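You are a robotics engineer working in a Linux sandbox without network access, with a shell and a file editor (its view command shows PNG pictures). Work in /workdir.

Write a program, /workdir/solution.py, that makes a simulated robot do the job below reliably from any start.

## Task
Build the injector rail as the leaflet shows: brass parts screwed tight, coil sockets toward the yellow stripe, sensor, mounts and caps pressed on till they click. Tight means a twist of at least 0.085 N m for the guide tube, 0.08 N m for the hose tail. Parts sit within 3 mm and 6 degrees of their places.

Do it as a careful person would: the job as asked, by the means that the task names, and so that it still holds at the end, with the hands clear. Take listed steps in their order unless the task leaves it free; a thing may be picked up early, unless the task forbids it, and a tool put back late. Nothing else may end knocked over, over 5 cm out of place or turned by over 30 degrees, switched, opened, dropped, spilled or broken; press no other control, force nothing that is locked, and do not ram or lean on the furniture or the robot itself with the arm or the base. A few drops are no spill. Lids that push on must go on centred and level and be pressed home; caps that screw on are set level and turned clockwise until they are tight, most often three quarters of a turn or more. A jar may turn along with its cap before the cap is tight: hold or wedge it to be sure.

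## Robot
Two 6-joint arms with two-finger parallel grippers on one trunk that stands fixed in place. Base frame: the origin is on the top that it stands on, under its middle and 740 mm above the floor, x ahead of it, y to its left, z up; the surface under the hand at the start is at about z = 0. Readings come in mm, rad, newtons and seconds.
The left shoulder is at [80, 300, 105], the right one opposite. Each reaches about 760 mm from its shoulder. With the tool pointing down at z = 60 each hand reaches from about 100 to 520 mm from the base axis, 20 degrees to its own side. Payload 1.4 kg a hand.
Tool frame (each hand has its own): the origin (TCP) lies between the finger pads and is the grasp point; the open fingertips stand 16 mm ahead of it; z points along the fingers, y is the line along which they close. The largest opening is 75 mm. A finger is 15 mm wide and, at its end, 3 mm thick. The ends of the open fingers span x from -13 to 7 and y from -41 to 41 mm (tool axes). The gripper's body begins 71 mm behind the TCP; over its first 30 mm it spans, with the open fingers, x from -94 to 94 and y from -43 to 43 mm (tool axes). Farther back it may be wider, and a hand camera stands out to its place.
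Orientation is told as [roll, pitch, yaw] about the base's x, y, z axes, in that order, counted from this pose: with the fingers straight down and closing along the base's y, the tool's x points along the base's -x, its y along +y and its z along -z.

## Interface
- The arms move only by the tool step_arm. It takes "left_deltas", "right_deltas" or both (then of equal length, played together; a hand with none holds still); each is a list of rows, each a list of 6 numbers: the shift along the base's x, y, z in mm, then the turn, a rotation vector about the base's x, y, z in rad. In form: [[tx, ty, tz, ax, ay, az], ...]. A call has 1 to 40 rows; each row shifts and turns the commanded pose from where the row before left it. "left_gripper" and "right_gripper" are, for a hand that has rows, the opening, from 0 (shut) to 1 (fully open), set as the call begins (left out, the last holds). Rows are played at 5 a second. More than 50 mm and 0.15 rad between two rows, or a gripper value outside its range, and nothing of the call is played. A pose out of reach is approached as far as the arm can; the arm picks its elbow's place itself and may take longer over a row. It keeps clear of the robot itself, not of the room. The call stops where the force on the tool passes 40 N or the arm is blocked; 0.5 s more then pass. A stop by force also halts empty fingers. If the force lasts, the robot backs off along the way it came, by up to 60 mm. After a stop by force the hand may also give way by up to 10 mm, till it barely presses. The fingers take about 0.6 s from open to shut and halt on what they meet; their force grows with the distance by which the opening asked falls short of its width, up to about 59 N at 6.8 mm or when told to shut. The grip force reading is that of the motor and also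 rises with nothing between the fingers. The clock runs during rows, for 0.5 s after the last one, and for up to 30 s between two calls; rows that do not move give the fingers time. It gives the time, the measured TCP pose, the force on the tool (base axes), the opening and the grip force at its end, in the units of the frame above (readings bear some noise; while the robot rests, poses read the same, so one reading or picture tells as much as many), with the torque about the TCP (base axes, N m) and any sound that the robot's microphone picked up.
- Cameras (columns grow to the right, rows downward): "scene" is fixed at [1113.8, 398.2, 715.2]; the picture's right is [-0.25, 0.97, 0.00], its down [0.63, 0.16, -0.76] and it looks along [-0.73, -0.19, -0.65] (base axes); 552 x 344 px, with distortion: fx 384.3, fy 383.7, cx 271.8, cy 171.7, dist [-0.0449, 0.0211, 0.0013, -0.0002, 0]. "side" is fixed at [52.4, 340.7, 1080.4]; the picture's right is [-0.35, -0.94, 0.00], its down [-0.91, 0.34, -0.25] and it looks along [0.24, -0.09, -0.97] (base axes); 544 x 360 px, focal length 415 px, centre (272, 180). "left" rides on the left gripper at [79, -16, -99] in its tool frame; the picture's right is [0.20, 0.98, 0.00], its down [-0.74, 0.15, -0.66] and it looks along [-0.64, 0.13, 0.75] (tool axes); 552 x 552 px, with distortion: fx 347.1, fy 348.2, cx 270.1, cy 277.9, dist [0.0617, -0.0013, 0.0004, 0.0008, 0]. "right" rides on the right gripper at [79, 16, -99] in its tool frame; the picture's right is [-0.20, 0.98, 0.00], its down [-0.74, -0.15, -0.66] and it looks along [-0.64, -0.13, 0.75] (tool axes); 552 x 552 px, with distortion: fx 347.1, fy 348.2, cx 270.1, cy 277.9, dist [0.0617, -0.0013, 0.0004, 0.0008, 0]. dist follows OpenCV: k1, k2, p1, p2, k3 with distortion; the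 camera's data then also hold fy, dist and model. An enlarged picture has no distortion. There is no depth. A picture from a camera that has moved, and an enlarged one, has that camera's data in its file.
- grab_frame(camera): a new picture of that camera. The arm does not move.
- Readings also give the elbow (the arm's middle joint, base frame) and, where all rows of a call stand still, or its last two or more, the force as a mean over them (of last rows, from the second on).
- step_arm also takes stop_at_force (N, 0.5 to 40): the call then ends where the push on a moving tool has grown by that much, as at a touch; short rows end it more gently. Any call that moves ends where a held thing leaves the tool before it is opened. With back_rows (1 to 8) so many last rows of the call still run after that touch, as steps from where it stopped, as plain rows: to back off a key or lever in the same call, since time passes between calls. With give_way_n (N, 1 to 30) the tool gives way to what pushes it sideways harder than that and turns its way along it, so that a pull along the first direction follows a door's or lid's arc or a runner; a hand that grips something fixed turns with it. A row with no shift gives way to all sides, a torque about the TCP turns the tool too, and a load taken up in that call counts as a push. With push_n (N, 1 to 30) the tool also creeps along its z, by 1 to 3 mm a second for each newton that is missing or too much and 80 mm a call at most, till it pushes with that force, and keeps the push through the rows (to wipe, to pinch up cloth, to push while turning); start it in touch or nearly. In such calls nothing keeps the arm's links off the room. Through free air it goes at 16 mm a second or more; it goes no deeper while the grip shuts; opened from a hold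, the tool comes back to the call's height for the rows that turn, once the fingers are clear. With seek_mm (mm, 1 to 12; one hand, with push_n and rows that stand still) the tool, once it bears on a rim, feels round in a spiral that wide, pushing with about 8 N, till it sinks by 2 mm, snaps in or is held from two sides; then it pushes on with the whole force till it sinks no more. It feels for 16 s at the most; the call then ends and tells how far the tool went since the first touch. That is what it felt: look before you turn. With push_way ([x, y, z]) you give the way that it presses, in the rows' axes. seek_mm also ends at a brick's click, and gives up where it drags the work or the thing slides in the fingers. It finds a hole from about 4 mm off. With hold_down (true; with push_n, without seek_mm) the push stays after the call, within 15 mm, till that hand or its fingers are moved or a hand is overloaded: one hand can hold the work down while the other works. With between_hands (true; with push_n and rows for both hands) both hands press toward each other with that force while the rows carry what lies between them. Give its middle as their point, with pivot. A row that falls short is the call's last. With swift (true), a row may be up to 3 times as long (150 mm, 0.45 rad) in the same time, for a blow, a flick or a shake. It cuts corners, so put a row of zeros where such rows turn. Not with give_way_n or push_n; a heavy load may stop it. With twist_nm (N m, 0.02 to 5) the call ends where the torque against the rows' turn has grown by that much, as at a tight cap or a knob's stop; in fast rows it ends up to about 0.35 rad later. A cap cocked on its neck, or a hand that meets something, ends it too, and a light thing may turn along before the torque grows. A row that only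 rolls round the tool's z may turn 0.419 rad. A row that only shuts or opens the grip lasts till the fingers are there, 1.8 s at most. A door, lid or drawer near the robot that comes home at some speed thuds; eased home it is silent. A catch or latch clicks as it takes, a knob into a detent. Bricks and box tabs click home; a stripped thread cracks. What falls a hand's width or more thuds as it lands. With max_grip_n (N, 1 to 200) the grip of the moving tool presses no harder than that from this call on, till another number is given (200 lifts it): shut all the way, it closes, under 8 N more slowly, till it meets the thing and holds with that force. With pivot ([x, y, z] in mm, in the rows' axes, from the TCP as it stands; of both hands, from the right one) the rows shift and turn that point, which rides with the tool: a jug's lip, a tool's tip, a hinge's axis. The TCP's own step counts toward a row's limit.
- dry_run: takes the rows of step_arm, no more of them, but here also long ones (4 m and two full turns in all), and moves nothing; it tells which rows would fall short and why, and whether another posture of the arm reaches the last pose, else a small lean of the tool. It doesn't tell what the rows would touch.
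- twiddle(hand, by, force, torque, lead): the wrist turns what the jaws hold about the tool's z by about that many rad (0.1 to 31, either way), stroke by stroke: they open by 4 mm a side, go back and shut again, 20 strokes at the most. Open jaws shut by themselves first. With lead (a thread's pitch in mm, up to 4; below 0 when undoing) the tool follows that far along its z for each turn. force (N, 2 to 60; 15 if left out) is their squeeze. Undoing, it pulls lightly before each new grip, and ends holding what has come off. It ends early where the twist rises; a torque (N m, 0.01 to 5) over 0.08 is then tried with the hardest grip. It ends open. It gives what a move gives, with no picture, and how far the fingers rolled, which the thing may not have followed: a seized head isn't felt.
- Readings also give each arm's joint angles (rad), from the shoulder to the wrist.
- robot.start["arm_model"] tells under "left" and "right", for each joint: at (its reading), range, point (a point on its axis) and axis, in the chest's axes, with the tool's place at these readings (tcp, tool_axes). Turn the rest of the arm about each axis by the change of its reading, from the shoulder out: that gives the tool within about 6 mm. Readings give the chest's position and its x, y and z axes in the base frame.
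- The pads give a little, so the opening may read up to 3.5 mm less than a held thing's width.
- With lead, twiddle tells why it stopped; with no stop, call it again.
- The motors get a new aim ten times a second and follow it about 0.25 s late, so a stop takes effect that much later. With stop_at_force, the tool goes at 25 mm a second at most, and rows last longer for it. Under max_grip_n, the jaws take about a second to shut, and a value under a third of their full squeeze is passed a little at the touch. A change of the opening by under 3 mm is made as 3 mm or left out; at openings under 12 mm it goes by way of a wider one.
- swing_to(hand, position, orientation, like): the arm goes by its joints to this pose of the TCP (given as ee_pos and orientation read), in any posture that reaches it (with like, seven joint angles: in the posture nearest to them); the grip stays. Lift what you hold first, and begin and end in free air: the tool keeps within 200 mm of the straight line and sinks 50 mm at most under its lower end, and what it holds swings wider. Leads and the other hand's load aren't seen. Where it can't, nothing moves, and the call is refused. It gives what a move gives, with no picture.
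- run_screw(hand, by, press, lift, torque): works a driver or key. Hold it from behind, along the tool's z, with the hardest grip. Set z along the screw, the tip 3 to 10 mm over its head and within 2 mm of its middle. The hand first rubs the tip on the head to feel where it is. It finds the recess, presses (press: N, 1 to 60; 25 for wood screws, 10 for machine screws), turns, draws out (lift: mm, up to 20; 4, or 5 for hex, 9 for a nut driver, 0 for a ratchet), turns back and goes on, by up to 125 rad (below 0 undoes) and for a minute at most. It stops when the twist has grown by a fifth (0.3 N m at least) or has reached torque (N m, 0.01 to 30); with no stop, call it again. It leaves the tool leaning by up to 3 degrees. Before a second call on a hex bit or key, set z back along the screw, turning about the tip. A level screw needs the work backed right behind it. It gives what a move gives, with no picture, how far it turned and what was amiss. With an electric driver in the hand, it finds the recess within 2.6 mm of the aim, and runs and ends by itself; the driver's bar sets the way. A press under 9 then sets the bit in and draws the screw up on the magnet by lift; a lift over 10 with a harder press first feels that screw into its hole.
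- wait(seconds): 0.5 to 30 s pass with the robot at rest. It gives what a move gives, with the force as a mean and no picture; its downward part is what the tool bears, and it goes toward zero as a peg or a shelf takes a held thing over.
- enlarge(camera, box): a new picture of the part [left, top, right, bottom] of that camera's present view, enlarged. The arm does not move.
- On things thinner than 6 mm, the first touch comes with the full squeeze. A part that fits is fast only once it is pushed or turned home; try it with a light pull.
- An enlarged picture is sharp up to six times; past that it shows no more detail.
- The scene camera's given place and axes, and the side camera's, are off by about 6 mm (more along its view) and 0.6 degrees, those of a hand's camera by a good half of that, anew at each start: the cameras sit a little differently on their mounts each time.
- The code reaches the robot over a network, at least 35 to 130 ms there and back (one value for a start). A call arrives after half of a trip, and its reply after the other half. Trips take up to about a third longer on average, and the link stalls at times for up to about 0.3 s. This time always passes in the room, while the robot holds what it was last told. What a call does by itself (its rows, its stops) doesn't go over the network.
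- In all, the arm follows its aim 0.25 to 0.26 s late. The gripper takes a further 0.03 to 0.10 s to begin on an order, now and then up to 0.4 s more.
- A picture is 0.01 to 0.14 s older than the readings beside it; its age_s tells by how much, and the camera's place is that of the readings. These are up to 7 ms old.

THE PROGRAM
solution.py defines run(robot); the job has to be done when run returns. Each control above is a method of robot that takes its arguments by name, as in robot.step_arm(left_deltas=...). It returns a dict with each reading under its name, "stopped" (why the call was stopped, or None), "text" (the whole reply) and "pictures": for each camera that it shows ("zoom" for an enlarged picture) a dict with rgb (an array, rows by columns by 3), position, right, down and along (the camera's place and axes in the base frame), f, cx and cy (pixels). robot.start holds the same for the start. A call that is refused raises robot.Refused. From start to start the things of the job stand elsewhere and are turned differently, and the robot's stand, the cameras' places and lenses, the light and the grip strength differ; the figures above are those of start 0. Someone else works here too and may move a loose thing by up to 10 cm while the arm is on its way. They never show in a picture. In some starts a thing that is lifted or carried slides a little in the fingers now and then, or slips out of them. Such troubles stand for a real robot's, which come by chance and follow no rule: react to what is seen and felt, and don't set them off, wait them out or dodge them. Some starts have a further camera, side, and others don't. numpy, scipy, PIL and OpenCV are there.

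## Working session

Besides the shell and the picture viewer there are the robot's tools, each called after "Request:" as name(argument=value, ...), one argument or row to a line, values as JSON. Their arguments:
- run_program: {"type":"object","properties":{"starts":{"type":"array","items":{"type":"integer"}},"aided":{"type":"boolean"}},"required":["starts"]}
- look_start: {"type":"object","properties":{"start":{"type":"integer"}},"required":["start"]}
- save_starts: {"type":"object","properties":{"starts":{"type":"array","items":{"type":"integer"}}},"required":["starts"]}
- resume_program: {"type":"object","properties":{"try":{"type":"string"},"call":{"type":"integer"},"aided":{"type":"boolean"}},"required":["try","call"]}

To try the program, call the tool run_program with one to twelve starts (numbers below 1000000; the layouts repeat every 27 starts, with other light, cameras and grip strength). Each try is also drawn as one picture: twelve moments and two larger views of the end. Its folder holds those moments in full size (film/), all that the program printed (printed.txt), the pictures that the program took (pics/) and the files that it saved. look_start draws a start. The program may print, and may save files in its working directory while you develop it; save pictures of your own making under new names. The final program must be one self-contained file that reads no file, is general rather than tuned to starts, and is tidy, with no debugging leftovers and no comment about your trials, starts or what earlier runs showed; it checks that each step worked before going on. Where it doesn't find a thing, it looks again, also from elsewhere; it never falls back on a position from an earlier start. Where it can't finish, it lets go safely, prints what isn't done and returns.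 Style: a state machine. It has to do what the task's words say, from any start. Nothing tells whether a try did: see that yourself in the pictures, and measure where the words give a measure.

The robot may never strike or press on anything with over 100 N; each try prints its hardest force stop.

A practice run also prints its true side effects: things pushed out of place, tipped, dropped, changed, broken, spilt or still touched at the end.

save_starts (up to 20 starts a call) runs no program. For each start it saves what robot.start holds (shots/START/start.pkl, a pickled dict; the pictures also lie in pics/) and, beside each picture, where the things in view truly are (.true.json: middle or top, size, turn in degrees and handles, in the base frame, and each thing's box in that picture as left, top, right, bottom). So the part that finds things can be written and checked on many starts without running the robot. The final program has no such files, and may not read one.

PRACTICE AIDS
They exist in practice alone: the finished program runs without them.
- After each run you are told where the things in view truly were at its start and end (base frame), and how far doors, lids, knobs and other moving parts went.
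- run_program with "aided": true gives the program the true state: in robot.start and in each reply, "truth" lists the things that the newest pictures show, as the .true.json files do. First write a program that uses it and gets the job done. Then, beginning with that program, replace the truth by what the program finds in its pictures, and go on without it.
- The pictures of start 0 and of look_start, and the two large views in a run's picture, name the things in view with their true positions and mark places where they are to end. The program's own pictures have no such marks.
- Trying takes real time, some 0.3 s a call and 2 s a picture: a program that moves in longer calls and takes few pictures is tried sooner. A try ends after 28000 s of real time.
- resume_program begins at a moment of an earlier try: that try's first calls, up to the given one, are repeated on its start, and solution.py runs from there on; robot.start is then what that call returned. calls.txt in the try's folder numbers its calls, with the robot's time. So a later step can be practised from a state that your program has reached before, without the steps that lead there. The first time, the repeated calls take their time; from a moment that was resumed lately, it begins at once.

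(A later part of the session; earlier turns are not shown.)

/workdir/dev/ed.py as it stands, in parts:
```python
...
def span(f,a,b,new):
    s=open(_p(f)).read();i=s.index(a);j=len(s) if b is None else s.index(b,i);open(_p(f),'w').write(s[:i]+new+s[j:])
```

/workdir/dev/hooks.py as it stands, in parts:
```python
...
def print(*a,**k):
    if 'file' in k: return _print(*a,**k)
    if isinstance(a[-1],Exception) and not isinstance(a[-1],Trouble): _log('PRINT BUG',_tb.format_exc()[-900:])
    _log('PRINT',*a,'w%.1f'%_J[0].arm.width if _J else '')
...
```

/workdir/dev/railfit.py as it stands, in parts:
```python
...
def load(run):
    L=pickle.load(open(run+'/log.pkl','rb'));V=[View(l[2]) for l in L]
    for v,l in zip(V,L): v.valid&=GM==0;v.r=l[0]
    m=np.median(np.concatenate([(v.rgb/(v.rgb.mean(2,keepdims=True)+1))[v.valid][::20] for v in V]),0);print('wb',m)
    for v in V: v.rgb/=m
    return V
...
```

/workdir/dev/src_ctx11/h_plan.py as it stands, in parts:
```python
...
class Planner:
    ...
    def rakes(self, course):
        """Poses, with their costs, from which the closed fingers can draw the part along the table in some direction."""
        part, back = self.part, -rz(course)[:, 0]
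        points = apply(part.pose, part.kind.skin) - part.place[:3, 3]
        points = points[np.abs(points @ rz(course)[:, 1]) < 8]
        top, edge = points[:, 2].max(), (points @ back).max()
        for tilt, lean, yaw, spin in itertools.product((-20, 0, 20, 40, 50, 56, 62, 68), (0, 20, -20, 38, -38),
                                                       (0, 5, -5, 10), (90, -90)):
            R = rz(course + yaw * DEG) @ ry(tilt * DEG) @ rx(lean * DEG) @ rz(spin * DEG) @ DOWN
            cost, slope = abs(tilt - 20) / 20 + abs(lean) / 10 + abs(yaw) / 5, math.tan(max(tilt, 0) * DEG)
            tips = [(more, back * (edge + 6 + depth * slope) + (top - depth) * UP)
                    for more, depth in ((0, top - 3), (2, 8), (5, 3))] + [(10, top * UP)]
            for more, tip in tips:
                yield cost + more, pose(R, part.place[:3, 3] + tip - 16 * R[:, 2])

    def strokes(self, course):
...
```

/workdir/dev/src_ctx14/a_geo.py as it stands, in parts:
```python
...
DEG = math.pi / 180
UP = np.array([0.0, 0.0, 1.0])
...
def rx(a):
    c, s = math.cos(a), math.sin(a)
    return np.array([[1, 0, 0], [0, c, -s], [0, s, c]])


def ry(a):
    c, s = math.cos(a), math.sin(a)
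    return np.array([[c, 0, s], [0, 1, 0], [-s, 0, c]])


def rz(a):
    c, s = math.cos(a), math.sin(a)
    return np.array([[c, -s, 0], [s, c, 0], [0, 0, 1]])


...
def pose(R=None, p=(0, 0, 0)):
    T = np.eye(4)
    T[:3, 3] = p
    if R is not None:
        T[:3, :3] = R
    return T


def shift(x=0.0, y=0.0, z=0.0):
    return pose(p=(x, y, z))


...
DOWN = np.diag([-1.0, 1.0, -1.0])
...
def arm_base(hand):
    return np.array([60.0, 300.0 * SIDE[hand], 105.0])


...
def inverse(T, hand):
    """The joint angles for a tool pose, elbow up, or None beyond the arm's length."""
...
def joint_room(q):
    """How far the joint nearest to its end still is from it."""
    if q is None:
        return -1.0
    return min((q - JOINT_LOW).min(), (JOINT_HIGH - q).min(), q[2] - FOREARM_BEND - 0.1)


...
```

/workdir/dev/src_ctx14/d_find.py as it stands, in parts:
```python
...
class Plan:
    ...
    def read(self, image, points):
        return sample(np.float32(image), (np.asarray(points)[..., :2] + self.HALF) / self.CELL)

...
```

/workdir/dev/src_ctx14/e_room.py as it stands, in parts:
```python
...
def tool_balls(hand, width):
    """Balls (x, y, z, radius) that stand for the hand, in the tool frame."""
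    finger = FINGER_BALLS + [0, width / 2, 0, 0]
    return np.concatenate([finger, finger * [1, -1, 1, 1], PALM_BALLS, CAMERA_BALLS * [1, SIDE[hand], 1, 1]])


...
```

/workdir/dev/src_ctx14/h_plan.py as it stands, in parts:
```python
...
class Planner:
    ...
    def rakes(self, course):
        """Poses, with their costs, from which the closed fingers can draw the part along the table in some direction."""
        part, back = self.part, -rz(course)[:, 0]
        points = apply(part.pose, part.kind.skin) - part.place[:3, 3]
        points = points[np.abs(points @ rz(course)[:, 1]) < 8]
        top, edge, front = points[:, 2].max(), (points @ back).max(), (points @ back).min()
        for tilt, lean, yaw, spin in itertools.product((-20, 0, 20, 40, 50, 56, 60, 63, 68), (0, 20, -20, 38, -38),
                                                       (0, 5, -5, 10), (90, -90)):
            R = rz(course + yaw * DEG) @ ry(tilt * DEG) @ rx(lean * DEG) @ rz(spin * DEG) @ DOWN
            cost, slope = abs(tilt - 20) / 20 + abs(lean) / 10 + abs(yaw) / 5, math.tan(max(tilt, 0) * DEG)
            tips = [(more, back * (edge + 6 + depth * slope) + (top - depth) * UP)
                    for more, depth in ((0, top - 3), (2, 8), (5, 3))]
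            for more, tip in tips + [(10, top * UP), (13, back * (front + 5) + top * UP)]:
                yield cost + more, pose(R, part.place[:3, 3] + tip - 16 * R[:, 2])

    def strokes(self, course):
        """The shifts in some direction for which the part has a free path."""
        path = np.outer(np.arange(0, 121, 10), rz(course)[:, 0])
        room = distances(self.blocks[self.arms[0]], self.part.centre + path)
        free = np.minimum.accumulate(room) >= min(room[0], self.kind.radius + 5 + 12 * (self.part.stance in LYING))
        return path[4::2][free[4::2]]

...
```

```bash
cd /workdir && cat src/a_geo.py | sed -n 95,183p; grep -n "def displacement" -A28 src/d_find.py; grep -n "^class Part" -A32 src/d_find.py; cat dev/plan1.py | head -40; cat dev/L.py
```

```text
def adjoint(T):
    """Carries a small motion in the frame T over to the frame that T is given in."""
    A = np.zeros((6, 6))
    A[:3, :3] = A[3:, 3:] = T[:3, :3]
    A[:3, 3:] = np.cross(T[:3, 3], T[:3, :3].T).T
    return A


def spread(mm, degrees):
    """The covariance of a pose from its standard deviations."""
    return np.diag(np.concatenate([np.ones(3) * mm, np.ones(3) * degrees * DEG]) ** 2)


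def norm(v):
    return float(np.linalg.norm(v))


def angle(a, b):
    return math.acos(np.clip(np.dot(a, b) / norm(a) / norm(b), -1, 1))


def wrap(a):
    return (a + math.pi) % (2 * math.pi) - math.pi


# ---------------------------------------------------------------- kinematics

DOWN = np.diag([-1.0, 1.0, -1.0])
SIDE = {"left": 1, "right": -1}
UPPER_ARM, FOREARM, FOREARM_BEND, WRIST_LINK = 264.0, 252.24, 0.2402, 74.0
WRIST_TO_TCP = np.array([44.0, 0.0, 166.3])
JOINT_LOW = np.array([-2.58, -1.536, 0.035, -1.536, -1.536, -2.059])
JOINT_HIGH = np.array([2.58, 2.059, 3.054, 1.536, 1.536, 2.059])


def arm_base(hand):
    return np.array([60.0, 300.0 * SIDE[hand], 105.0])


def skeleton(q, hand):
    """Shoulder, elbow, wrist pitch and wrist yaw joints, and the tool's pose."""
    c, s = math.cos(q[0]), math.sin(q[0])
    pitch = q[1] + q[2] + q[3]
    r, z, joints = 20.0, 105.0, []
    for length, a in ((0, 0), (UPPER_ARM, q[1]), (FOREARM, q[1] + q[2] - FOREARM_BEND), (WRIST_LINK, pitch)):
        r, z = r + length * math.sin(a), z + length * math.cos(a)
        joints.append((60 + r * c, 300 * SIDE[hand] + r * s, z))
    R = rz(q[0]) @ ry(pitch) @ rx(-q[4]) @ rz(-q[5])
    return joints, pose(R, R @ WRIST_TO_TCP + joints[3])


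def forward(q, hand):
    return skeleton(q, hand)[1]


def inverse(T, hand):
    """The joint angles for a tool pose, elbow up, or None beyond the arm's length."""
    R = T[:3, :3]
    wrist = T[:3, 3] - R @ WRIST_TO_TCP - arm_base(hand)
    swing = math.atan2(wrist[1], wrist[0])
    A = rz(-swing) @ R
    yaw = math.asin(min(1.0, max(-1.0, A[1, 2])))
    pitch = math.atan2(A[0, 2], A[2, 2]) % (2 * math.pi)
    B = (ry(pitch) @ rx(-yaw)).T @ A
    r = math.hypot(wrist[0], wrist[1]) - 20 - WRIST_LINK * math.sin(pitch)
    z = wrist[2] - WRIST_LINK * math.cos(pitch)
    c = (r * r + z * z - UPPER_ARM ** 2 - FOREARM ** 2) / (2 * UPPER_ARM * FOREARM)
    if abs(c) > 1:
        return None
    bend = math.acos(c)
    shoulder = math.atan2(r, z) - math.atan2(FOREARM * math.sin(bend), UPPER_ARM + FOREARM * c)
    elbow = bend + FOREARM_BEND
    return np.array([swing, shoulder, elbow, pitch - shoulder - elbow, yaw, -math.atan2(B[1, 0], B[0, 0])])


def joint_room(q):
    """How far the joint nearest to its end still is from it."""
    if q is None:
        return -1.0
    return min((q - JOINT_LOW).min(), (JOINT_HIGH - q).min(), q[2] - FOREARM_BEND - 0.1)


def read_pose(reading, hand):
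    roll, pitch, yaw = reading[hand + "_orientation"]
    return pose(rz(yaw) @ ry(pitch) @ rx(roll) @ DOWN, reading[hand + "_ee_pos"])


238:def displacement(view, part):
239-    """How far from its noted place a part shows in a close view, in height too; None if it doesn't show."""
240-    eye, distance = view.camera[:3, 3], norm(part.centre - view.camera[:3, 3])
241-    ray = Patch(view, part.place[:3, 3], 26).match(part.kind, part.stance, [heading(part.place)]).centre - eye
242-    guesses = [shift(*eye + ray / norm(ray) * (distance + more) - part.centre) @ part.pose for more in (-10, 0, 10)]
243-    fits = [Fit(view, model, inv(view.camera) @ guess, spread(7, 4), 3 * view.f / distance)
244-            for guess in guesses for model in part.kind.looks]
245-    fit = max(fits, key=lambda fit: fit.support)
246-    return apply(view.camera @ fit.pose @ inv(part.pose), part.centre) - part.centre if fit.support > 0.45 else None
247-
248-
249-CLEAR = 7.0
250-SOCKET = Model([("black", COIL.model.corners[-1])], spacing=1.0)
251-SOCKET_YAWS = np.arange(-180, 180, 2) * DEG
252-SPOOL = Model([rod("orange", 15.8, -0.5, 27.3)])
253-
254-
255-def socket_scores(view, T, stance, others):
256-    """How well the socket of a coil that stands at some place in the camera fits, for each turn of the coil."""
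257-    scale, s = view.f / norm(T[:3, 3]), SOCKET.samples
258-    image = cv2.GaussianBlur(view.logs @ CONTRAST, (0, 0), 0.25 * scale)
259-    edges = np.unique(s[:, 6:14].round(3), axis=0, return_inverse=True)[1].ravel() == np.arange(12)[:, None]
260-    scores = []
261-    for yaw in SOCKET_YAWS:
262-        turned = T @ pose(rz(yaw)) @ COIL.stances[stance]
263-        place, eye = apply(turned, s[:, :3]), inv(turned)[:, 3]
264-        uv, depth = view.pixels(place), np.linalg.norm(place, axis=1)
265-        along = view.pixels(apply(turned, s[:, :3] + s[:, 3:6])) - uv
266-        length = np.linalg.norm(along, axis=1) + 1e-9
92:class Part:
93-    """A loose part.
94-
95-    place: a frame on the ground under its middle; score: how well the pictures matched; seen_from: from how far.
96-    """
97-
98-    def __init__(self, kind, stance, place, score=1.0, seen_from=200.0):
99-        self.kind, self.stance, self.place, self.score, self.seen_from = kind, stance, place, score, seen_from
100-        self.setbacks = self.clarity = 0
101-        self.pose = place @ kind.stances[stance]
102-        self.centre = apply(self.pose, (0, 0, kind.length / 2))
103-
104-
105-def in_holder(kind):
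106-    """The parts of some kind that could stand in the holder's rings."""
107-    ys, z = {PLUNGER: (RING_YS[:4], 4), SENSOR: (RING_YS[4:], 5)}.get(kind, ([], 0))
108-    return [Part(kind, "upright", shift(RING_X, y, z), 0.42) for y in ys]
109-
110-
111-def over_holder(part):
112-    return abs(part.centre[0] - RING_X) < part.kind.radius + 8 and abs(part.centre[1] - RING_YS[2]) < 108
113-
114-
115-def plausible(part):
116-    """A part as it was seen, or standing in the holder if it was seen there; None if it can't be there."""
117-    if not over_holder(part):
118-        return part
119-    for standing in in_holder(part.kind):
120-        if abs(standing.centre[1] - part.centre[1]) < 15:
121-            return Part(part.kind, "upright", standing.place, part.score, part.seen_from)
122-    return None
123-
124-
exec(open('/workdir/dev/L.py').read())
class R: pass
def bench_of(s):
    r=R();r.start=start_of(0);cal=Calibration(r.start);arms=[Arm(r,h,cal) for h in HANDS];B=Bench(cal,arms)
    for a in arms:
        T=forward(np.array([.5*SIDE[a.hand],-.6,1.9,1.45,0,0]),a.hand);M=T[:3,:3]@DOWN
        a.reading={a.hand+'_ee_pos':T[:3,3],a.hand+'_orientation':[math.atan2(M[2,1],M[2,2]),-math.asin(M[2,0]),math.atan2(M[1,0],M[0,0])]}
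    D=pickle.load(open('/workdir/dev/benches.pkl','rb'))
    if s in D:
        d=D[s];cal.x,cal.P,B.leaflet=d['x'],d['P'],d['leaflet'];B.parts=[Part(KINDS[p[0]],*p[1:]) for p in d['parts']];return B,arms
    cal.x,cal.P,B.leaflet,parts=pickle.load(open(f'/workdir/dev/maps/{s}.pkl','rb'));B.parts=[Part(KINDS[k],st,p,sc) for k,st,p,sc in parts]
    return B,arms
if __name__=='__main__':
  for s in map(int,sys.argv[1:]):
    B,arms=bench_of(s);out=[];t00=time.time();n=[sum(p.kind is k for p in B.parts) for k in KINDS]
    need={k:sum(x.kind is k for x in B.slots) for k in KINDS}
    B.parts=[p for k in KINDS for p in sorted([p for p in B.parts if p.kind is k],key=lambda p:-p.score)[:need[k]]]
    for slot in B.slots:
        C=[p for p in B.parts if p.kind is slot.kind]
        if not C: out.append('none');slot.filled=True;continue
        part=C[0];t0=time.time();tx=''
        for _ in range(5):
            m=Planner(B,arms[:1],part,slot,False).next_move() or Planner(B,arms,part,slot,False).next_move() or Planner(B,arms[:1],part,slot,True).next_move() or Planner(B,arms,part,slot,True).next_move()
            B.forget(part)
            if not m: tx+='FAIL(r%d)'%min(norm((part.centre-a.shoulder)[:2]) for a in arms);break
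            tx+=m.arm.hand[0]+('%d'%m.cost)
            if m.into: break
            part=m.result;B.parts.append(part);tx+=part.stance[0].upper()
        slot.filled=True;out.append(slot.kind.name[:2]+':'+tx+('[%ds]'%(time.time()-t0) if time.time()-t0>6 else ''))
    import re
    print(s,'%ds'%(time.time()-t00),*[o for o in out if 'FAIL' in o or '*' in o or 'none' in o or '[' in o or ':r' in o or max(map(int,re.findall(r'\d+',o)))>=30],flush=True)
import glob,pickle,time,sys,json
for _f in sorted(glob.glob(__import__('os').environ.get('SRC','/workdir/src')+'/[a-x]_*.py')): exec(compile(open(_f).read(),_f,'exec'))
np.set_printoptions(precision=2,suppress=True,linewidth=170)
def start_of(s): return pickle.load(open(f'/workdir/shots/{s}/start.pkl','rb'))
def load_survey(s,run=None):
    L=pickle.load(open(glob.glob(f'/workdir/runs/{run or "*"}_start{s}/log.pkl')[0],'rb'))
    if len(L[0])==3: L=[('left',l[0],None,l[2]) for l in L]
    cal=Calibration(start_of(s));tc={h:table_colour([l[3] for l in L if l[0]==h]) for h in set(l[0] for l in L)};V=[]
    for h,r,_,p in L:
        v=View(p,h,inverse(read_pose(r,h),h),r[h+'_gripper_width'],tc[h]);v.hide_hand(cal.mount(h),6);v.r=r;V.append(v)
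    return V,cal
def drawfit(v,fit,k=1,im=None):
    if im is None: im=cv2.resize(np.clip(v.rgb*(.6+.4*v.valid[...,None]),0,255),None,fx=k,fy=k,interpolation=cv2.INTER_CUBIC).clip(0,255).astype('u1')
    if fit is not None and hasattr(fit,'outline'):
        for u,e,st in zip(v.pixels(apply(fit.pose,fit.outline.points)),fit.miss,fit.strength):
            cv2.circle(im,tuple(np.int32((u+.5)*k)),1 if k>1 else 0,(0,255,0) if abs(e)<1 and st>.3 else (255,0,0) if st>.3 else (255,0,255),-1)
    return im
def sheet(ims,n,path='/tmp/a.png'):
    h=max(i.shape[0] for i in ims);w=max(i.shape[1] for i in ims)
    ims=[cv2.copyMakeBorder(i,0,h-i.shape[0],0,w-i.shape[1],0) for i in ims]
    while len(ims)%n: ims.append(ims[0]*0)
    cv2.imwrite(path,np.vstack([np.hstack(ims[i:i+n]) for i in range(0,len(ims),n)])[...,::-1])
def label(im,t):
    im=np.ascontiguousarray(im);cv2.putText(im,t,(3,13),0,.42,(0,0,0),3);cv2.putText(im,t,(3,13),0,.42,(255,255,0),1);return im
```

```bash
cd /workdir && cat dev/hooks.py; ls; ls runs 2>/dev/null | tail -20; df -h . | tail -1
```

```text
# ---- development hooks
import time as _time, traceback as _tb, pickle as _pk, os as _os
np.set_printoptions(precision=1,suppress=True,linewidth=200)
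_LOG=open('log.txt','w');_T=[0.0];_J=[];_N=[0]
def _log(*a): print('%6.1f'%_T[0],*a,file=_LOG,flush=True)
_print=print
def print(*a,**k):
    if 'file' in k: return _print(*a,**k)
    if isinstance(a[-1],Exception) and not isinstance(a[-1],Trouble): _log('PRINT BUG',_tb.format_exc()[-900:])
    _log('PRINT',*a,'w%.1f'%_J[0].arm.width if _J else '')
def _shot(view,fit,text,size=276):
    im=np.clip(view.rgb,0,255).astype('u1');k=1
    P=[]
    if fit is not None and hasattr(fit,'outline'):
        U=view.pixels(apply(fit.pose,fit.outline.points));lo,hi=U.min(0),U.max(0);c=(lo+hi)/2;h=max(60,(hi-lo).max()*.75);h=min(h,276);c=np.clip(c,h,552-h)
        k=size/2/h;im=cv2.warpAffine(im,np.float32([[k,0,-(c[0]-h)*k],[0,k,-(c[1]-h)*k]]),(size,size),flags=cv2.INTER_LINEAR)
        for u,e,st in zip((U-c+h)*k,fit.miss,fit.strength): cv2.circle(im,tuple(np.int32(u+.5)),1,(0,255,0) if abs(e)<max(1,view.f/500) and st>.3 else (255,0,0) if st>.3 else (255,0,255),-1)
    else: im=cv2.resize(im,(size,size),interpolation=cv2.INTER_AREA)
    t='%d %s'%(_T[0],text);cv2.putText(im,t,(3,13),0,.42,(0,0,0),3);cv2.putText(im,t,(3,13),0,.42,(255,255,0),1)
    _os.makedirs('shots',exist_ok=True);cv2.imwrite('shot_%03d_%d_%s.jpg'%(_N[0],_T[0],text.split()[0]),im[...,::-1]);_N[0]+=1
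_FITS=[];_fi=Fit.__init__
def _fit(self,view,model,*a,**k):
    _fi(self,view,model,*a,**k);self.view=view;self.model=model;_FITS.append(self);del _FITS[:-40]
Fit.__init__=_fit
def _wrap(cls,name,after):
    f=getattr(cls,name)
    def g(self,*a,**k):
        _FITS.clear();r=f(self,*a,**k);after(self,r,*a,**k);return r
    setattr(cls,name,g)
def _best(): return max(_FITS,key=lambda f:f.support)
def _ang(T): return 'p%s ax%s'%(T[:3,3],T[:3,2]*57.3)
def _lp(self,r,arm,part,*a):
    if not _FITS: return _log('  loose',part.kind.name,part.stance,part.centre,'NOTHING THERE')
    f=min(_FITS,key=lambda f:abs(f.support-r.score)) if r else _best();_dump('loose',self.bench,[f.view],(KINDS.index(part.kind),part.stance,part.place))
    _shot(f.view,f,'loose %.2f'%f.support);_log('  loose',part.kind.name,part.stance,part.centre,'sup %.2f'%f.support,r and (r.stance+' d%s z%.1f dyaw %.0f'%((r.centre-part.centre),r.place[2,3],wrap(heading(r.place)-heading(part.place))/DEG)))
_wrap(Eyes,'loose_part',_lp)
def _hp(self,r,arm,kind,held,view=None,*a,**k):
    f=_best();_shot(f.view,f,'held %.2f'%f.support);_log('  held',['%.2f'%x.support for x in _FITS],'w%.1f'%arm.width,'was',_ang(held),'now',None if r is None else _ang(r))
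_wrap(Eyes,'held_part',_hp)
def _sp(self,r,arm,slot,*a,**k):
    f=max([f for f in _FITS if f.model is slot.kind.model],key=lambda f:f.support);_shot(f.view,f,'seated %.2f'%f.support)
    D=None if r is None else inv(slot.pose)@r
    _dump('seated',self.bench,list({id(x.view):x.view for x in _FITS}.values()),(self.bench.slots.index(slot),r))
    _log('  seated',slot.kind.name,'NONE' if r is None else _ang(D)+' yaw %.1f'%(heading(D)/DEG),'sup %.2f len %d'%(f.support,f.length),*_truth(arm.robot.job))
_wrap(Eyes,'seated_part',_sp)
def _lk(self,r,*a,**k):
    f=r[1] or (_FITS[0] if _FITS else None)
    _log('  look','no rail' if f is None else '%s sup %.2f len %d sur %.1f'%('REJ' if not r[1] else 'ok' if len(_FITS)==1 else 'WIDE' if f is _FITS[1] else 'WEAK',f.support,f.length,f.surprise))
_wrap(Eyes,'look',_lk)
_vi=View.__init__
def _view(self,picture,hand,q,width,table):
    _vi(self,picture,hand,q,width,table);self.raw=(picture,hand,q,width,table)
View.__init__=_view
def _dump(tag,bench,views,extra=None):
    V=[({**v.raw[0],'rgb':cv2.imencode('.jpg',v.raw[0]['rgb'],[1,96,cv2.IMWRITE_JPEG_SAMPLING_FACTOR,cv2.IMWRITE_JPEG_SAMPLING_FACTOR_444])[1]},*v.raw[1:]) for v in views]
    _pk.dump(dict(views=V,x=bench.calibration.x,P=bench.calibration.P,stated=bench.calibration.stated,leaflet=bench.leaflet,slots=[(s.filled,s.seen) for s in bench.slots],parts=[(KINDS.index(p.kind),p.stance,p.place,p.score,p.seen_from) for p in bench.parts],extra=extra,truth=bench.arms[0].robot.last.get('truth')),open('d_%04d_%s.pkl'%(_T[0],tag),'wb'))
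def _up(self,r,views):
    _dump('update%d'%len(views),self,views)
    if len(views)>1: _log('  parts',*['%s/%s(%d,%d)%d'%(p.kind.name[:3],p.stance[0],*p.centre[:2],p.score*100) for p in self.parts])
    else: _shot(views[0],None,'inspect')
_wrap(Bench,'update',_up)
def _nm(self,r):
    _log('  plan',self.kind.name,self.part.stance,self.part.centre,'score %.2f'%self.part.score,r and '%s%s cost %.1f tilt %.0f%s open %d -> %s'%(r.arm.hand,' daring'*self.daring,r.cost,r.tilt/DEG,'',r.opening,'slot' if r.into else (r.result.stance,r.result.centre)))
_wrap(Planner,'next_move',_nm)
def _am(self,r,move,held): _log('  amend',r and 'cost %.1f tilt %.0f -> %s'%(r.cost,r.tilt/DEG,'slot' if r.into else (r.result.stance,r.result.centre)))
_wrap(Planner,'amend',_am)
def _nu(self,r): _log('  nudge',r and '%s tip%s ax%s way%s'%(r[0].hand,apply(r[1],(0,0,16))-self.part.place[:3,3],r[1][:3,2]*10,r[2]))
_wrap(Planner,'nudge',_nu)
def _bd(self,r,q,force): _log('  bear',force,'F',np.array(self.reading[self.hand+'_contact_force'])@rz(q[0]),'moved',(read_pose(self.reading,self.hand)-forward(q,self.hand))[:3,3]@rz(q[0]),'w%.1f'%self.width,r or '','CLICK'*self.snapped)
_wrap(Arm,'bear_down',_bd)
def _ri(self,*a,**k):
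    if _J and _J[0].nudge and _J[0].held is None and self.width<2: _log('  before rise tip',apply(self.pose,(0,0,16)),'F',np.array(self.reading[self.hand+'_contact_force']),'tcp',np.array(self.reading[self.hand+'_ee_pos']))
    _rs(self,*a,**k)
_rs=Arm.rise;Arm.rise=_ri
_dp=displacement
def displacement(view,part):
    _FITS.clear();r=_dp(view,part)
    if not _FITS: return r
    _shot(view,_best(),'loose %.2f'%_best().support);_log('  displacement',r,'%.2f'%_best().support,view.q/DEG);return r
_gr=Arm.grip
def _grip(self,width):
    if width and _J and _J[0].slot and _J[0].slot.fastening=='screw' and _J[0].held is None: _log('  twist %.2f'%self.reading[self.hand+'_torque'][2])
    _gr(self,width)
Arm.grip=_grip
def _st(self,r,*a,**k): _log('  settle %.1f'%r)
_wrap(Arm,'settle',_st)
def _stk(self,r,*a,**k): _log('  stroke %.2f of %.2f'%(r[0],a[1]),r[1],self.arm.pose[:3,3]-self.over(a[0],a[2])[:3,3])
_wrap(Job,'stroke',_stk)
_sl=Arm.slide
def _slide(self,T,*a,**k):
    _sl(self,T,*a,**k);d=self.pose[:3,3]-T[:3,3]
    if norm(d)>4: _log('  slide off',d)
Arm.slide=_slide
class _Robot:
    def __init__(self,robot): self._r=robot;self.last={};self.start=robot.start;self.Refused=robot.Refused;self.n=0;self.job=None
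    def __getattr__(self,name):
        f=getattr(self._r,name)
        def g(**k):
            r=f(**k);self.n+=1;self.last=r if 'truth' in r else getattr(self,'last',{});_T[0]=r.get('t',_T[0]);j=self.job
            special={a:b for a,b in k.items() if a in('push_n','seek_mm','stop_at_force','twist_nm','by','torque','force','give_way_n')}
            if name!='dry_run' and (special or r.get('stopped') or 'heard' in r['text'] or 'out of reach' in r['text']):
                h=j.arm.hand;extra=[l for l in r['text'].split('\n') if not l.startswith(('t:','left_','right_','chest','left joints allow','right joints allow','truth'))]
                _log('  #%d'%self.n,name,special,'F',np.array(r[h+'_contact_force']),'M',np.array(r[h+'_torque'])*100,'w',r[h+'_gripper_width'],'tcp',np.array(r[h+'_ee_pos']),'|',' '.join(extra)[:200])
            return r
        return g
def _truth(job,near=None,r=14):
    L=job.arm.robot.last.get('truth') or [];out=[]
    near=job.slot.pose[:3,3] if near is None else near
    for t in L:
        c=apply(job.calibration.stand(),t['centre'])
        if norm((c-near)[:2])<r: out.append('%s z%s yaw%s tilt%s'%(t['name'],t.get('foot_top_z'),t.get('yaw'),t.get('tilt')))
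    return out
_run=run
def run(robot):
    robot=_Robot(robot);job=robot.job=Job(robot);_setup(job);_J.append(job)
    for name,f in list(vars(Job).items()):
        if name in _STATES:
            def g(self,f=f,name=name):
                _log(name.upper(),'#%d'%robot.n,self.slot and '%s %d'%(self.slot.kind.name,self.slot.pose[1,3]) if name in('find','check') else '')
                r=f(self)
                if name in('align','insert') and self.held is not None: _log('  foot',self.foot()-self.slot.pose[:3,3],'ax',(self.offset@self.arm.pose@self.held)[:2,2]*57.3)
                return r
            setattr(Job,name,g)
    try: job.run()
    except Exception: _log(_tb.format_exc());_print('CRASH',_tb.format_exc()[-300:])
    _print('t %d'%_T[0],''.join('.#'[s.done] for s in job.bench.slots),'effort %d'%sum(s.effort for s in job.bench.slots),'cpu %d'%_time.process_time())
_STATES={'start','approach','find','plan','pick','set_down','align','insert','screw','let_go','check','put_back','back_off','comb','press','search','review','finish','turn_coil','draw_nearer','reach_behind','make_way'}
def _setup(job): pass
dev
log.txt
pics
runs
shots
solution.py
src
start0
040_start136
040_start137
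040_start138
040_start139
040_start140
040_start141
040_start156
040_start157
041_start142
041_start143
041_start144
041_start145
041_start146
041_start147
041_start148
041_start149
041_start150
041_start151
041_start165
041_start192
/dev/vda        252G   17G   65G  21% /
```

```bash
cd /workdir && cat > /tmp/reach.py <<'E'
exec(open('/workdir/dev/L.py').read())
b=arm_base('right')
for z in (27,23,9,3):
  for tilt in (50,55,59,62,65,68,71,74,77):
    R=rz(math.pi)@ry(tilt*DEG)@rz(90*DEG)@DOWN
    out=[]
    for m in (0.035,0,-0.09):
        best=None
        for r in np.arange(650,820,1.):
            T=pose(R,np.array([b[0]+r,b[1]+0,z])-16*R[:,2])
            ok=False
            for dy in (-44,44):
                q=inverse(shift(y=dy)@T,'right')
                if q is not None and joint_room(q)>m: ok=True
            if ok: best=math.hypot(r,44)
        out.append(best)
    print(z,tilt,np.round(out),'clear %.1f'%min(tool_balls('left',0)[tool_balls('left',0)[:,2]<-20][:,:3]@T[2,:3]+T[2,3]-tool_balls('left',0)[tool_balls('left',0)[:,2]<-20][:,3]))
E
python /tmp/reach.py; grep -n "nudge\|displacement\|DRAW\|MAKE_WAY\|PRINT\|before rise\|loose plunger\|loose cap" runs/041_start165/log.txt | awk -F: '{print $2 $3}' | cut -c1-170 | sed -n 8,80p
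```

```text
27 50 [725. 725. 726.] clear 40.7
27 55 [741. 741. 742.] clear 32.9
27 59 [752. 753. 754.] clear 26.5
27 62 [760. 761. 761.] clear 21.8
27 65 [767. 767. 768.] clear 17.0
27 68 [773. 773. 774.] clear 12.2
27 71 [778. 778. 779.] clear 7.4
27 74 [782. 782. 783.] clear 2.6
27 77 [785. 785. 786.] clear -2.2
23 50 [725. 726. 726.] clear 36.7
23 55 [741. 742. 743.] clear 28.9
23 59 [753. 753. 754.] clear 22.5
23 62 [760. 761. 762.] clear 17.8
23 65 [767. 768. 768.] clear 13.0
23 68 [773. 774. 774.] clear 8.2
23 71 [778. 778. 779.] clear 3.4
23 74 [782. 782. 783.] clear -1.4
23 77 [785. 785. 786.] clear -6.2
9 50 [727. 728. 728.] clear 22.7
9 55 [743. 744. 744.] clear 14.9
9 59 [754. 755. 755.] clear 8.5
9 62 [761. 762. 762.] clear 3.8
9 65 [768. 768. 769.] clear -1.0
9 68 [773. 774. 774.] clear -5.8
9 71 [778. 778. 779.] clear -10.6
9 74 [781. 782. 782.] clear -15.4
9 77 [784. 784. 785.] clear -20.2
3 50 [728. 729. 729.] clear 16.7
3 55 [744. 744. 745.] clear 8.9
3 59 [754. 755. 756.] clear 2.5
3 62 [762. 762. 763.] clear -2.2
3 65 [768. 768. 769.] clear -7.0
3 68 [773. 774. 774.] clear -11.8
3 71 [778. 778. 779.] clear -16.6
3 74 [781. 782. 782.] clear -21.4
3 77 [783. 784. 785.] clear -26.2
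 235.6   loose plunger upright [-174.7 -156.6   12. ] sup 0.84 upright d[4.3 3.5 1.5] z0.6 dyaw 6
 257.2   loose plunger upright [  29.4 -340.2   12.9] sup 0.84 upright d[15.   3.5  2. ] z2.0 dyaw -4
 257.2   nudge left tip[ 0.   0.  25.9] ax[-1.6 -9.4 -3. ] way[91.9 77.1  0. ]
 273.2 DRAW_NEARER #182 
 274.8   displacement [-11.8  -9.9  -3.1] 0.91 [-22.6  75.3  33.9  -3.1   4.4  79.2]
 277.8   loose plunger upright [  44.3 -336.6   14.9] sup 0.78 upright d[-13.6  -7.7  -1.5] z0.5 dyaw 10
 277.8   nudge right tip[ 0.   0.  25.8] ax[ 2.2 -9.1 -3.6] way[-30.6  25.7   0. ]
 291.4 DRAW_NEARER #190 
 292.2   displacement [13.2 18.5 10.8] 0.72 [ 19.   80.7  19.8  14.5 -11.7 -79.5]
 295.0   displacement [11.4 12.4  9.2] 0.76 [ 20.3  73.1  33.8   8.9 -12.7 -80.2]
 297.4   displacement [11.2 12.8  8.5] 0.74 [ 20.4  73.5  32.8   9.1 -13.  -79.9]
 304.5   before rise tip [  14.3 -309.    17. ] F [ 4.7  2.  -0.2] tcp [730.2 -59.3   6.7]
 314.0   loose plunger upright [  30.8 -344.3   13.4] sup 0.83 lying d[-10.1  -0.1  -6.4] z1.1 dyaw 158
 314.0   nudge None
 314.0 MAKE_WAY #210 
 314.0   nudge None
 314.0   nudge None
 314.0   nudge None
 314.0 PRINT Trouble no way to take the plunger w0.0
 327.5   loose plunger lying [-169.4  -54.3    6. ] sup 0.17 None
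 332.6   loose plunger upright [-186.7  -59.    12.9] sup 0.18 None
 336.9   loose plunger lying [  20.6 -344.4    7.1] sup 0.82 lying d[-6.3 -3.  -1.3] z-0.3 dyaw -1
 336.9   nudge None
 336.9 MAKE_WAY #219 
 336.9   nudge None
 336.9   nudge None
 336.9   nudge None
 336.9 PRINT Trouble no way to take the plunger w0.0
 349.4   loose plunger lying [ -56.7 -426.9    6. ] sup 0.13 None
 356.2   loose plunger lying [-187.1 -431.2    6. ] sup 0.30 None
 362.3   loose plunger lying [  14.3 -347.3    5.7] sup 0.89 lying d[8.7 4.7 1.1] z0.8 dyaw 2
 362.3   nudge None
 362.3 MAKE_WAY #228 
 362.3   nudge right tip[ 0.3  1.6 12. ] ax[ 4.9 -7.8 -3.9] way[ 6.9 39.4  0. ]
 362.3   nudge right tip[  4.7 -26.6   7. ] ax[ 1.3 -7.5 -6.4] way[-10.4  59.1   0. ]
 387.0 DRAW_NEARER #229 
 387.0   displacement [-3.3  6.3  7.5] 0.78 [  21.1   76.3   18.7   40.5  -13.7 -104. ]
 389.7   displacement [-3.2  2.3  6.7] 0.80 [  20.9   70.6   29.4   35.   -13.7 -104.2]
 397.8   before rise tip [  18.  -244.    12.3] F [11.9  3.2 -0.7] tcp [665.8 -49.1   8.3]
 407.4   loose plunger lying [  11.4 -352.1    6. ] sup 0.80 lying d[ 4.2  1.7 -0.9] z-0.9 dyaw -2
 407.4   nudge None
 407.4 MAKE_WAY #243 
 407.4   nudge None
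 407.4   nudge None
 407.4   nudge None
 407.4 PRINT Trouble no way to take the plunger w0.0
 423.7   loose plunger lying [  15.6 -350.3    5.1] sup 0.80 lying d[-3.1  0.1 -0.1] z-1.0 dyaw -0
 423.7   nudge None
 423.7 MAKE_WAY #246 
 423.7   nudge None
 423.7   nudge None
 423.7   nudge None
 423.7 PRINT Trouble no way to take the plunger w0.0
 440.2   loose plunger lying [  12.5 -350.3    5. ] sup 0.79 lying d[9.2 6.8 0.2] z-0.7 dyaw 0
 440.2   nudge None
 440.2 MAKE_WAY #249 
 440.2   nudge None
 440.2   nudge None
 440.2   nudge right tip[ 0.3  1.8 12. ] ax[ 4.9 -7.8 -3.9] way[ 6.9 39.4  0. ]
 440.2   nudge right tip[  5.4 -30.7   3. ] ax[ 1.7 -6.2 -7.7] way[-6.9 39.4  0. ]
 473.6 DRAW_NEARER #250 
 474.4   displacement None 0.33 [  18.8   55.7   53.4   35.    -7.  -100.7]
 477.1   loose plunger upright [ -10.8 -208.2   12.9] sup 0.16 None
 481.4   loose plunger upright [ -70.2 -130.8   12.9] sup 0.18 None
 486.6   loose plunger lying [ -48.9 -426.     6. ] sup 0.29 None
 490.2   loose plunger lying [  17.1 -348.6    6. ] sup 0.80 lying d[-1.6  1.1  0. ] z0.0 dyaw -2
 490.2   nudge None
 490.2 MAKE_WAY #264 
 490.2   nudge None
 490.2   nudge None
 490.2   nudge None
 490.2 PRINT Trouble no way to take the plunger w0.0
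 507.0   loose plunger upright [ 194.3 -234.7   12.9] sup 0.21 None
```

```bash
cd /workdir && grep -l "at its end" runs/0{38,39,40,41}_*/log.txt | while read f; do echo $f $(grep -c "at its end" $f); done; grep -n -B4 -A6 "at its end" runs/041_start192/log.txt | cut -c1-330 | head -50
```

```text
runs/040_start136/log.txt 1
runs/041_start192/log.txt 15
404- 641.8 REACH_BEHIND #364 
405- 641.8   nudge left tip[ 4.   6.9 12. ] ax[ 0.4 -8.8 -4.7] way[ 60.  103.9   0. ]
406- 647.8   #365 step_arm {} F [ 0.  -0.1  0.3] M [ 0. -2.  1.] w 0.0 tcp [602.6 196.  299.5] | left hand out of reach, approached as far as the arm can: row 1 (row 1: the arm can't take that pose from this posture; short by 4.0 mm and 0.052 rad)
407- 647.8 DRAW_NEARER #365 
408: 649.3   #366 step_arm {} F [-9.2  3.1 -6.9] M [-5. -9. -3.] w 0.0 tcp [610.4 187.5 281.8] | left hand out of reach, approached as far as the arm can: row 4 (row 4: joint 6 at its end (1 is at the shoulder); short by 4.0 mm and 0.052 rad)
409: 650.1   #367 step_arm {} F [ 0.   0.9 -0.8] M [ 0.  4. -2.] w 0.0 tcp [610.2 186.3 282.2] | left hand out of reach, approached as far as the arm can: row 1 (row 1: joint 6 at its end (1 is at the shoulder); short by 15.0 mm and 0.14 rad)
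410- 650.1 PRINT Trouble: something is in the way under the hand w0.0
411- 650.1 PUT_BACK #367 
412- 650.1 BACK_OFF #367 
413- 650.1 FIND #367 plunger 63
414- 652.8   look ok sup 0.74 len 140 sur 1.2
415- 652.8   loose plunger lying [  88.1 -336.9    6.2] sup 0.72 lying d[-1.6 -1.  -0.5] z-0.2 dyaw 1
--
594- 915.5   plan plunger lying [  96.2 -336.4    5.8] score 0.73 None
595- 915.5 REACH_BEHIND #506 
596- 915.5   nudge left tip[ 4.  7. 12.] ax[ 1.3 -8.9 -4.4] way[ 60.  103.9   0. ]
597- 922.5 DRAW_NEARER #507 
598: 923.5   #508 step_arm {} F [-0.7  0.2  0.1] M [ 1.  4. -1.] w 0.0 tcp [751.1  30.4  61.3] | left hand out of reach, approached as far as the arm can: row 2 (row 2: joint 3 at its end (1 is at the shoulder); short by 6.0 mm and 0.0 rad)
599- 924.2   slide off [-1.7 -0.9 -7.2]
600- 925.0   slide off [-1.7 -1.5 -4. ]
601- 925.0   settle 4.7
602- 925.0   displacement [1.8 0.1 0.4] 0.72 [-22.9  77.1  24.1  16.4  20.5  80.1]
603: 926.0   #512 step_arm {} F [-2.1  1.2 -1.1] M [1. 3. 4.] w 0.0 tcp [751.2  27.4  54.8] | left hand out of reach, approached as far as the arm can: row 1 (row 1: joint 3 at its end (1 is at the shoulder); short by 5.0 mm and 0.0 rad)
604- 926.0   slide off [-2.9 -1.6 -4.6]
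605: 926.8   #513 step_arm {} F [ 3.4 -0.6  0.8] M [ 1. -3. -4.] w 0.0 tcp [752.2  28.2  62.2] | left hand out of reach, approached as far as the arm can: row 1 (row 1: joint 3 at its end (1 is at the shoulder); short by 4.0 mm and 0.0 rad)
606- 926.8   slide off [-2.  -2.5  2.7]
607- 927.7   slide off [-0.9 -2.9  5. ]
608- 927.7   settle 5.9
609- 927.7   displacement [ 5.2 -0.4  0.2] 0.72 [-22.6  75.7  25.5  15.4  20.1  79.9]
610: 928.7   #516 step_arm {} F [-2.2  0.   0.5] M [-1. -2.  0.] w 0.0 tcp [752.1  28.4  63. ] | left hand out of reach, approached as far as the arm can: row 1 (row 1: joint 3 at its end (1 is at the shoulder); short by 6.0 mm and 0.0 rad)
611- 928.7   slide off [-4.7 -2.1  3.5]
612: 929.7   #517 step_arm {} F [-6.9  3.7 -2.8] M [-4. -5.  3.] w 0.0 tcp [751.8  29.7  57.3] | left hand out of reach, approached as far as the arm can: row 2 (row 2: joint 3 at its end (1 is at the shoulder); short by 5.0 mm and 0.0 rad)
613- 929.7   slide off [-3.4 -1.6 -2.1]
614: 930.5   #518 step_arm {} F [-2.3  1.5 -0.6] M [1. 2. 3.] w 0.0 tcp [751.6  29.6  55.9] | left hand out of reach, approached as far as the arm can: row 1 (row 1: joint 3 at its end (1 is at the shoulder); short by 4.0 mm and 0.017 rad)
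615- 930.5   slide off [-3.5 -1.4 -3.5]
616- 930.5   settle 5.2
617- 930.5   displacement [ 5.  -0.8 -0.1] 0.71 [-22.6  77.1  23.7  17.   19.9  79.9]
618: 931.7   #520 step_arm {} F [ 9.8 -3.7  3.8] M [-12. -10.  -2.] w 0.0 tcp [752.1  30.1  57.6] | left hand out of reach, approached as far as the arm can: row 1 (row 1: joint 3 at its end (1 is at the shoulder); short by 4.0 mm and 0.017 rad)
619- 931.7   slide off [-3.6 -1.5 -1.5]
620: 932.5   #521 step_arm {} F [-3.3  0.7 -1.5] M [2. 3. 1.] w 0.0 tcp [753.9  32.1  59.4] | left hand out of reach, approached as far as the arm can: row 1 (row 1: joint 3 at its end (1 is at the shoulder); short by 4.0 mm and 0.017 rad)
621: 933.3   #522 step_arm {} F [-2.7 -0.2 -1.1] M [-3.  0.  3.] w 0.0 tcp [753.8  32.   59.2] | left hand out of reach, approached as far as the arm can: row 1 (row 1: joint 3 at its end (1 is at the shoulder); short by 4.0 mm and 0.0 rad)
622- 933.3   settle 3.3
623- 933.3   displacement [ 5.1 -1.2 -0. ] 0.70 [-22.3  77.3  23.   17.   19.8  79.8]
624: 934.3   #524 step_arm {} F [11.5 -5.1  3.7] M [  5. -11.  -3.] w 0.0 tcp [753.7  32.4  60.8] | left hand out of reach, approached as far as the arm can: row 1 (row 1: joint 3 at its end (1 is at the shoulder); short by 3.0 mm and 0.0 rad)
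625- 935.3   slide off [-2.2 -3.1  5.6]
626: 936.1   #526 step_arm {} F [ 4.8 -2.   1.6] M [-1. -4.  5.] w 0.0 tcp [754.3  33.6  65.7] | left hand out of reach, approached as far as the arm can: row 1 (row 1: joint 3 at its end (1 is at the shoulder); short by 6.0 mm and 0.0 rad)
627- 936.1   slide off [-0.3 -2.9  6.5]
628- 936.1   settle 7.3
629- 936.1   displacement [ 5.3  0.2 -2. ] 0.70 [-22.2  75.2  26.5  14.6  20.   79.7]
630: 937.9   #528 step_arm {'push_n': 2} F [10.7 -5.1  4.5] M [ -4. -11.   1.] w 0.0 tcp [756.1  33.3  51.9] | left hand out of reach, approached as far as the arm can: row 5 (row 5: joint 3 at its end (1 is at the shoulder); short by 0.0 mm and 0.0 rad)
```

```bash
cd /workdir && sed -n 392,404p runs/041_start192/log.txt | cut -c1-260; grep -n "at its end" runs/040_start136/log.txt | cut -c1-300; sed -n 360,368p runs/041_start192/calls.txt | cut -c1-420; grep -c "out of reach" runs/0{38,39,40,41}_*/log.txt | grep -v ":0"
```

```text
 627.5   slide off [-0.8  1.4 -4.3]
 628.5   settle 2.1
 628.5 FIND #356 plunger 63
 631.2   look no rail
 637.1   look no rail
 637.1   loose plunger lying [  41.7 -329.4    5.6] sup 0.07 None
 637.1 FIND #361 plunger 63
 641.8   look ok sup 0.89 len 187 sur 1.6
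 641.8   loose plunger lying [  88.8 -337.8    6. ] sup 0.54 lying d[-0.7  0.9  0.2] z0.2 dyaw -0
 641.8 PLAN #364 
 641.8   plan plunger lying [  88.1 -336.9    6.2] score 0.54 None
 641.8   plan plunger lying [  88.1 -336.9    6.2] score 0.54 None
 641.8 REACH_BEHIND #364 
1080:1823.2   #1090 step_arm {} F [-2.6 -0.7 -2.4] M [ 2. -2. -3.] w 0.0 tcp [388.  367.5 148.7] | left hand out of reach, approached as far as the arm can: row 4 (row 4: joint 4 at its end (1 is at the shoulder); short by 3.0 mm and 0.0 rad)
360 637.2 s grab_frame
361 639.3 s enlarge
362 641.8 s step_arm
363 641.9 s grab_frame
364 643.4 s enlarge
365 647.8 s step_arm
366 649.3 s step_arm
367 650.1 s step_arm
368 652.8 s step_arm
runs/039_start125/log.txt:1
runs/040_start136/log.txt:1
runs/040_start138/log.txt:2
runs/041_start192/log.txt:22
```

```bash
cd /workdir && python - <<'E'
import pickle,glob,numpy as np
np.set_printoptions(precision=2,suppress=True)
for f in glob.glob('runs/041_start192/d_0641*'):
    d=pickle.load(open(f,'rb'));print(f,d['views'][0][1:3])
Q=[]
for f in glob.glob('runs/04[01]_start1[345]*/d_*update1.pkl'):
    d=pickle.load(open(f,'rb'));Q.append(d['views'][0][2])
Q=np.array(Q);print(len(Q),(np.abs(Q[:,4])>1.3).mean(),(np.abs(Q[:,4])>1.2).mean(),(Q[:,2]<.75).mean())
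Q=[]
for f in glob.glob('runs/04[01]_start1[345]*/d_*update1?.pkl'):
    d=pickle.load(open(f,'rb'));Q+=[v[2] for v in d['views']]
Q=np.array(Q);print(len(Q),(np.abs(Q[:,4])>1.3).mean(),(np.abs(Q[:,4])>1.2).mean(),(Q[:,2]<.75).mean())
E
grep -n "STRAIGHT_ELBOW" src/*.py
```

```text
runs/041_start192/d_0641_loose.pkl ('left', array([-0.22,  0.76,  0.27,  1.4 , -0.13, -1.93]))
runs/041_start192/d_0641_update1.pkl ('left', array([-0.22,  0.76,  0.27,  1.4 , -0.13, -1.93]))
1133 0.0 0.0 0.13503971756398941
524 0.0 0.0 0.02862595419847328
src/f_arm.py:6:STRAIGHT_ELBOW = 0.75  # below this angle the readings may stray by more than the calibration can follow
src/h_plan.py:162:        strain = max(0.0, 0.25 - min(map(arm.room_at, postures)), STRAIGHT_ELBOW + 0.1 - postures[1][2])
src/j_job.py:140:            if (q is not None and above is not None and above[2] > STRAIGHT_ELBOW and space.room(q) > 0.5
```

```bash
cd /workdir && cat dev/ed.py && python - <<'E'
exec(open('dev/ed.py').read())
span('h_plan','        top, edge, front = points','    def strokes','''        top, edge = points[:, 2].max(), (points @ back).max()
        for tilt, lean, yaw, spin in itertools.product((-20, 0, 20, 40, 50, 55, 59, 62, 65, 68, 71, 74),
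                                                       (0, 20, -20, 38, -38), (0, 5, -5, 10, -10), (90, -90)):
            R = rz(course + yaw * DEG) @ ry(tilt * DEG) @ rx(lean * DEG) @ rz(spin * DEG) @ DOWN
            cost, slope = abs(tilt - 20) / 20 + abs(lean) / 10 + abs(yaw) / 5, math.tan(max(tilt, 0) * DEG)
            for more, depth in ((0, top - 3), (2, 8), (5, 3), (8, 1), (11, -0.5)):
                tip = part.place[:3, 3] + back * (edge + 6 + depth * slope) + (top - depth) * UP
                yield cost + more, pose(R, tip - R @ TIP)

''')
E
sed -n '/def rakes/,/def strokes/p' src/h_plan.py
```

```text
def _p(f): return f if '/' in f else '/workdir/src/'+f
def sub(f,a,b):
    s=open(_p(f)).read(); assert s.count(a)==1,(f,s.count(a),a); open(_p(f),'w').write(s.replace(a,b))
def span(f,a,b,new):
    s=open(_p(f)).read();i=s.index(a);j=len(s) if b is None else s.index(b,i);open(_p(f),'w').write(s[:i]+new+s[j:])
    def rakes(self, course):
        """Poses, with their costs, from which the closed fingers can draw the part along the table in some direction."""
        part, back = self.part, -rz(course)[:, 0]
        points = apply(part.pose, part.kind.skin) - part.place[:3, 3]
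        points = points[np.abs(points @ rz(course)[:, 1]) < 8]
        top, edge, front = points[:, 2].max(), (points @ back).max(), (points @ back).min()
        for tilt, lean, yaw, spin in itertools.product((-20, 0, 20, 40, 50, 56, 60, 63, 68), (0, 20, -20, 38, -38),
                                                       (0, 5, -5, 10), (90, -90)):
            R = rz(course + yaw * DEG) @ ry(tilt * DEG) @ rx(lean * DEG) @ rz(spin * DEG) @ DOWN
            cost, slope = abs(tilt - 20) / 20 + abs(lean) / 10 + abs(yaw) / 5, math.tan(max(tilt, 0) * DEG)
            tips = [(more, back * (edge + 6 + depth * slope) + (top - depth) * UP)
                    for more, depth in ((0, top - 3), (2, 8), (5, 3))]
            for more, tip in tips + [(10, top * UP), (13, back * (front + 5) + top * UP)]:
                yield cost + more, pose(R, part.place[:3, 3] + tip - 16 * R[:, 2])

    def strokes(self, course):Traceback (most recent call last):
  File "<stdin>", line 2, in <module>
  File "<string>", line 5, in span
FileNotFoundError: [Errno 2] No such file or directory: '/workdir/src/h_plan'
```

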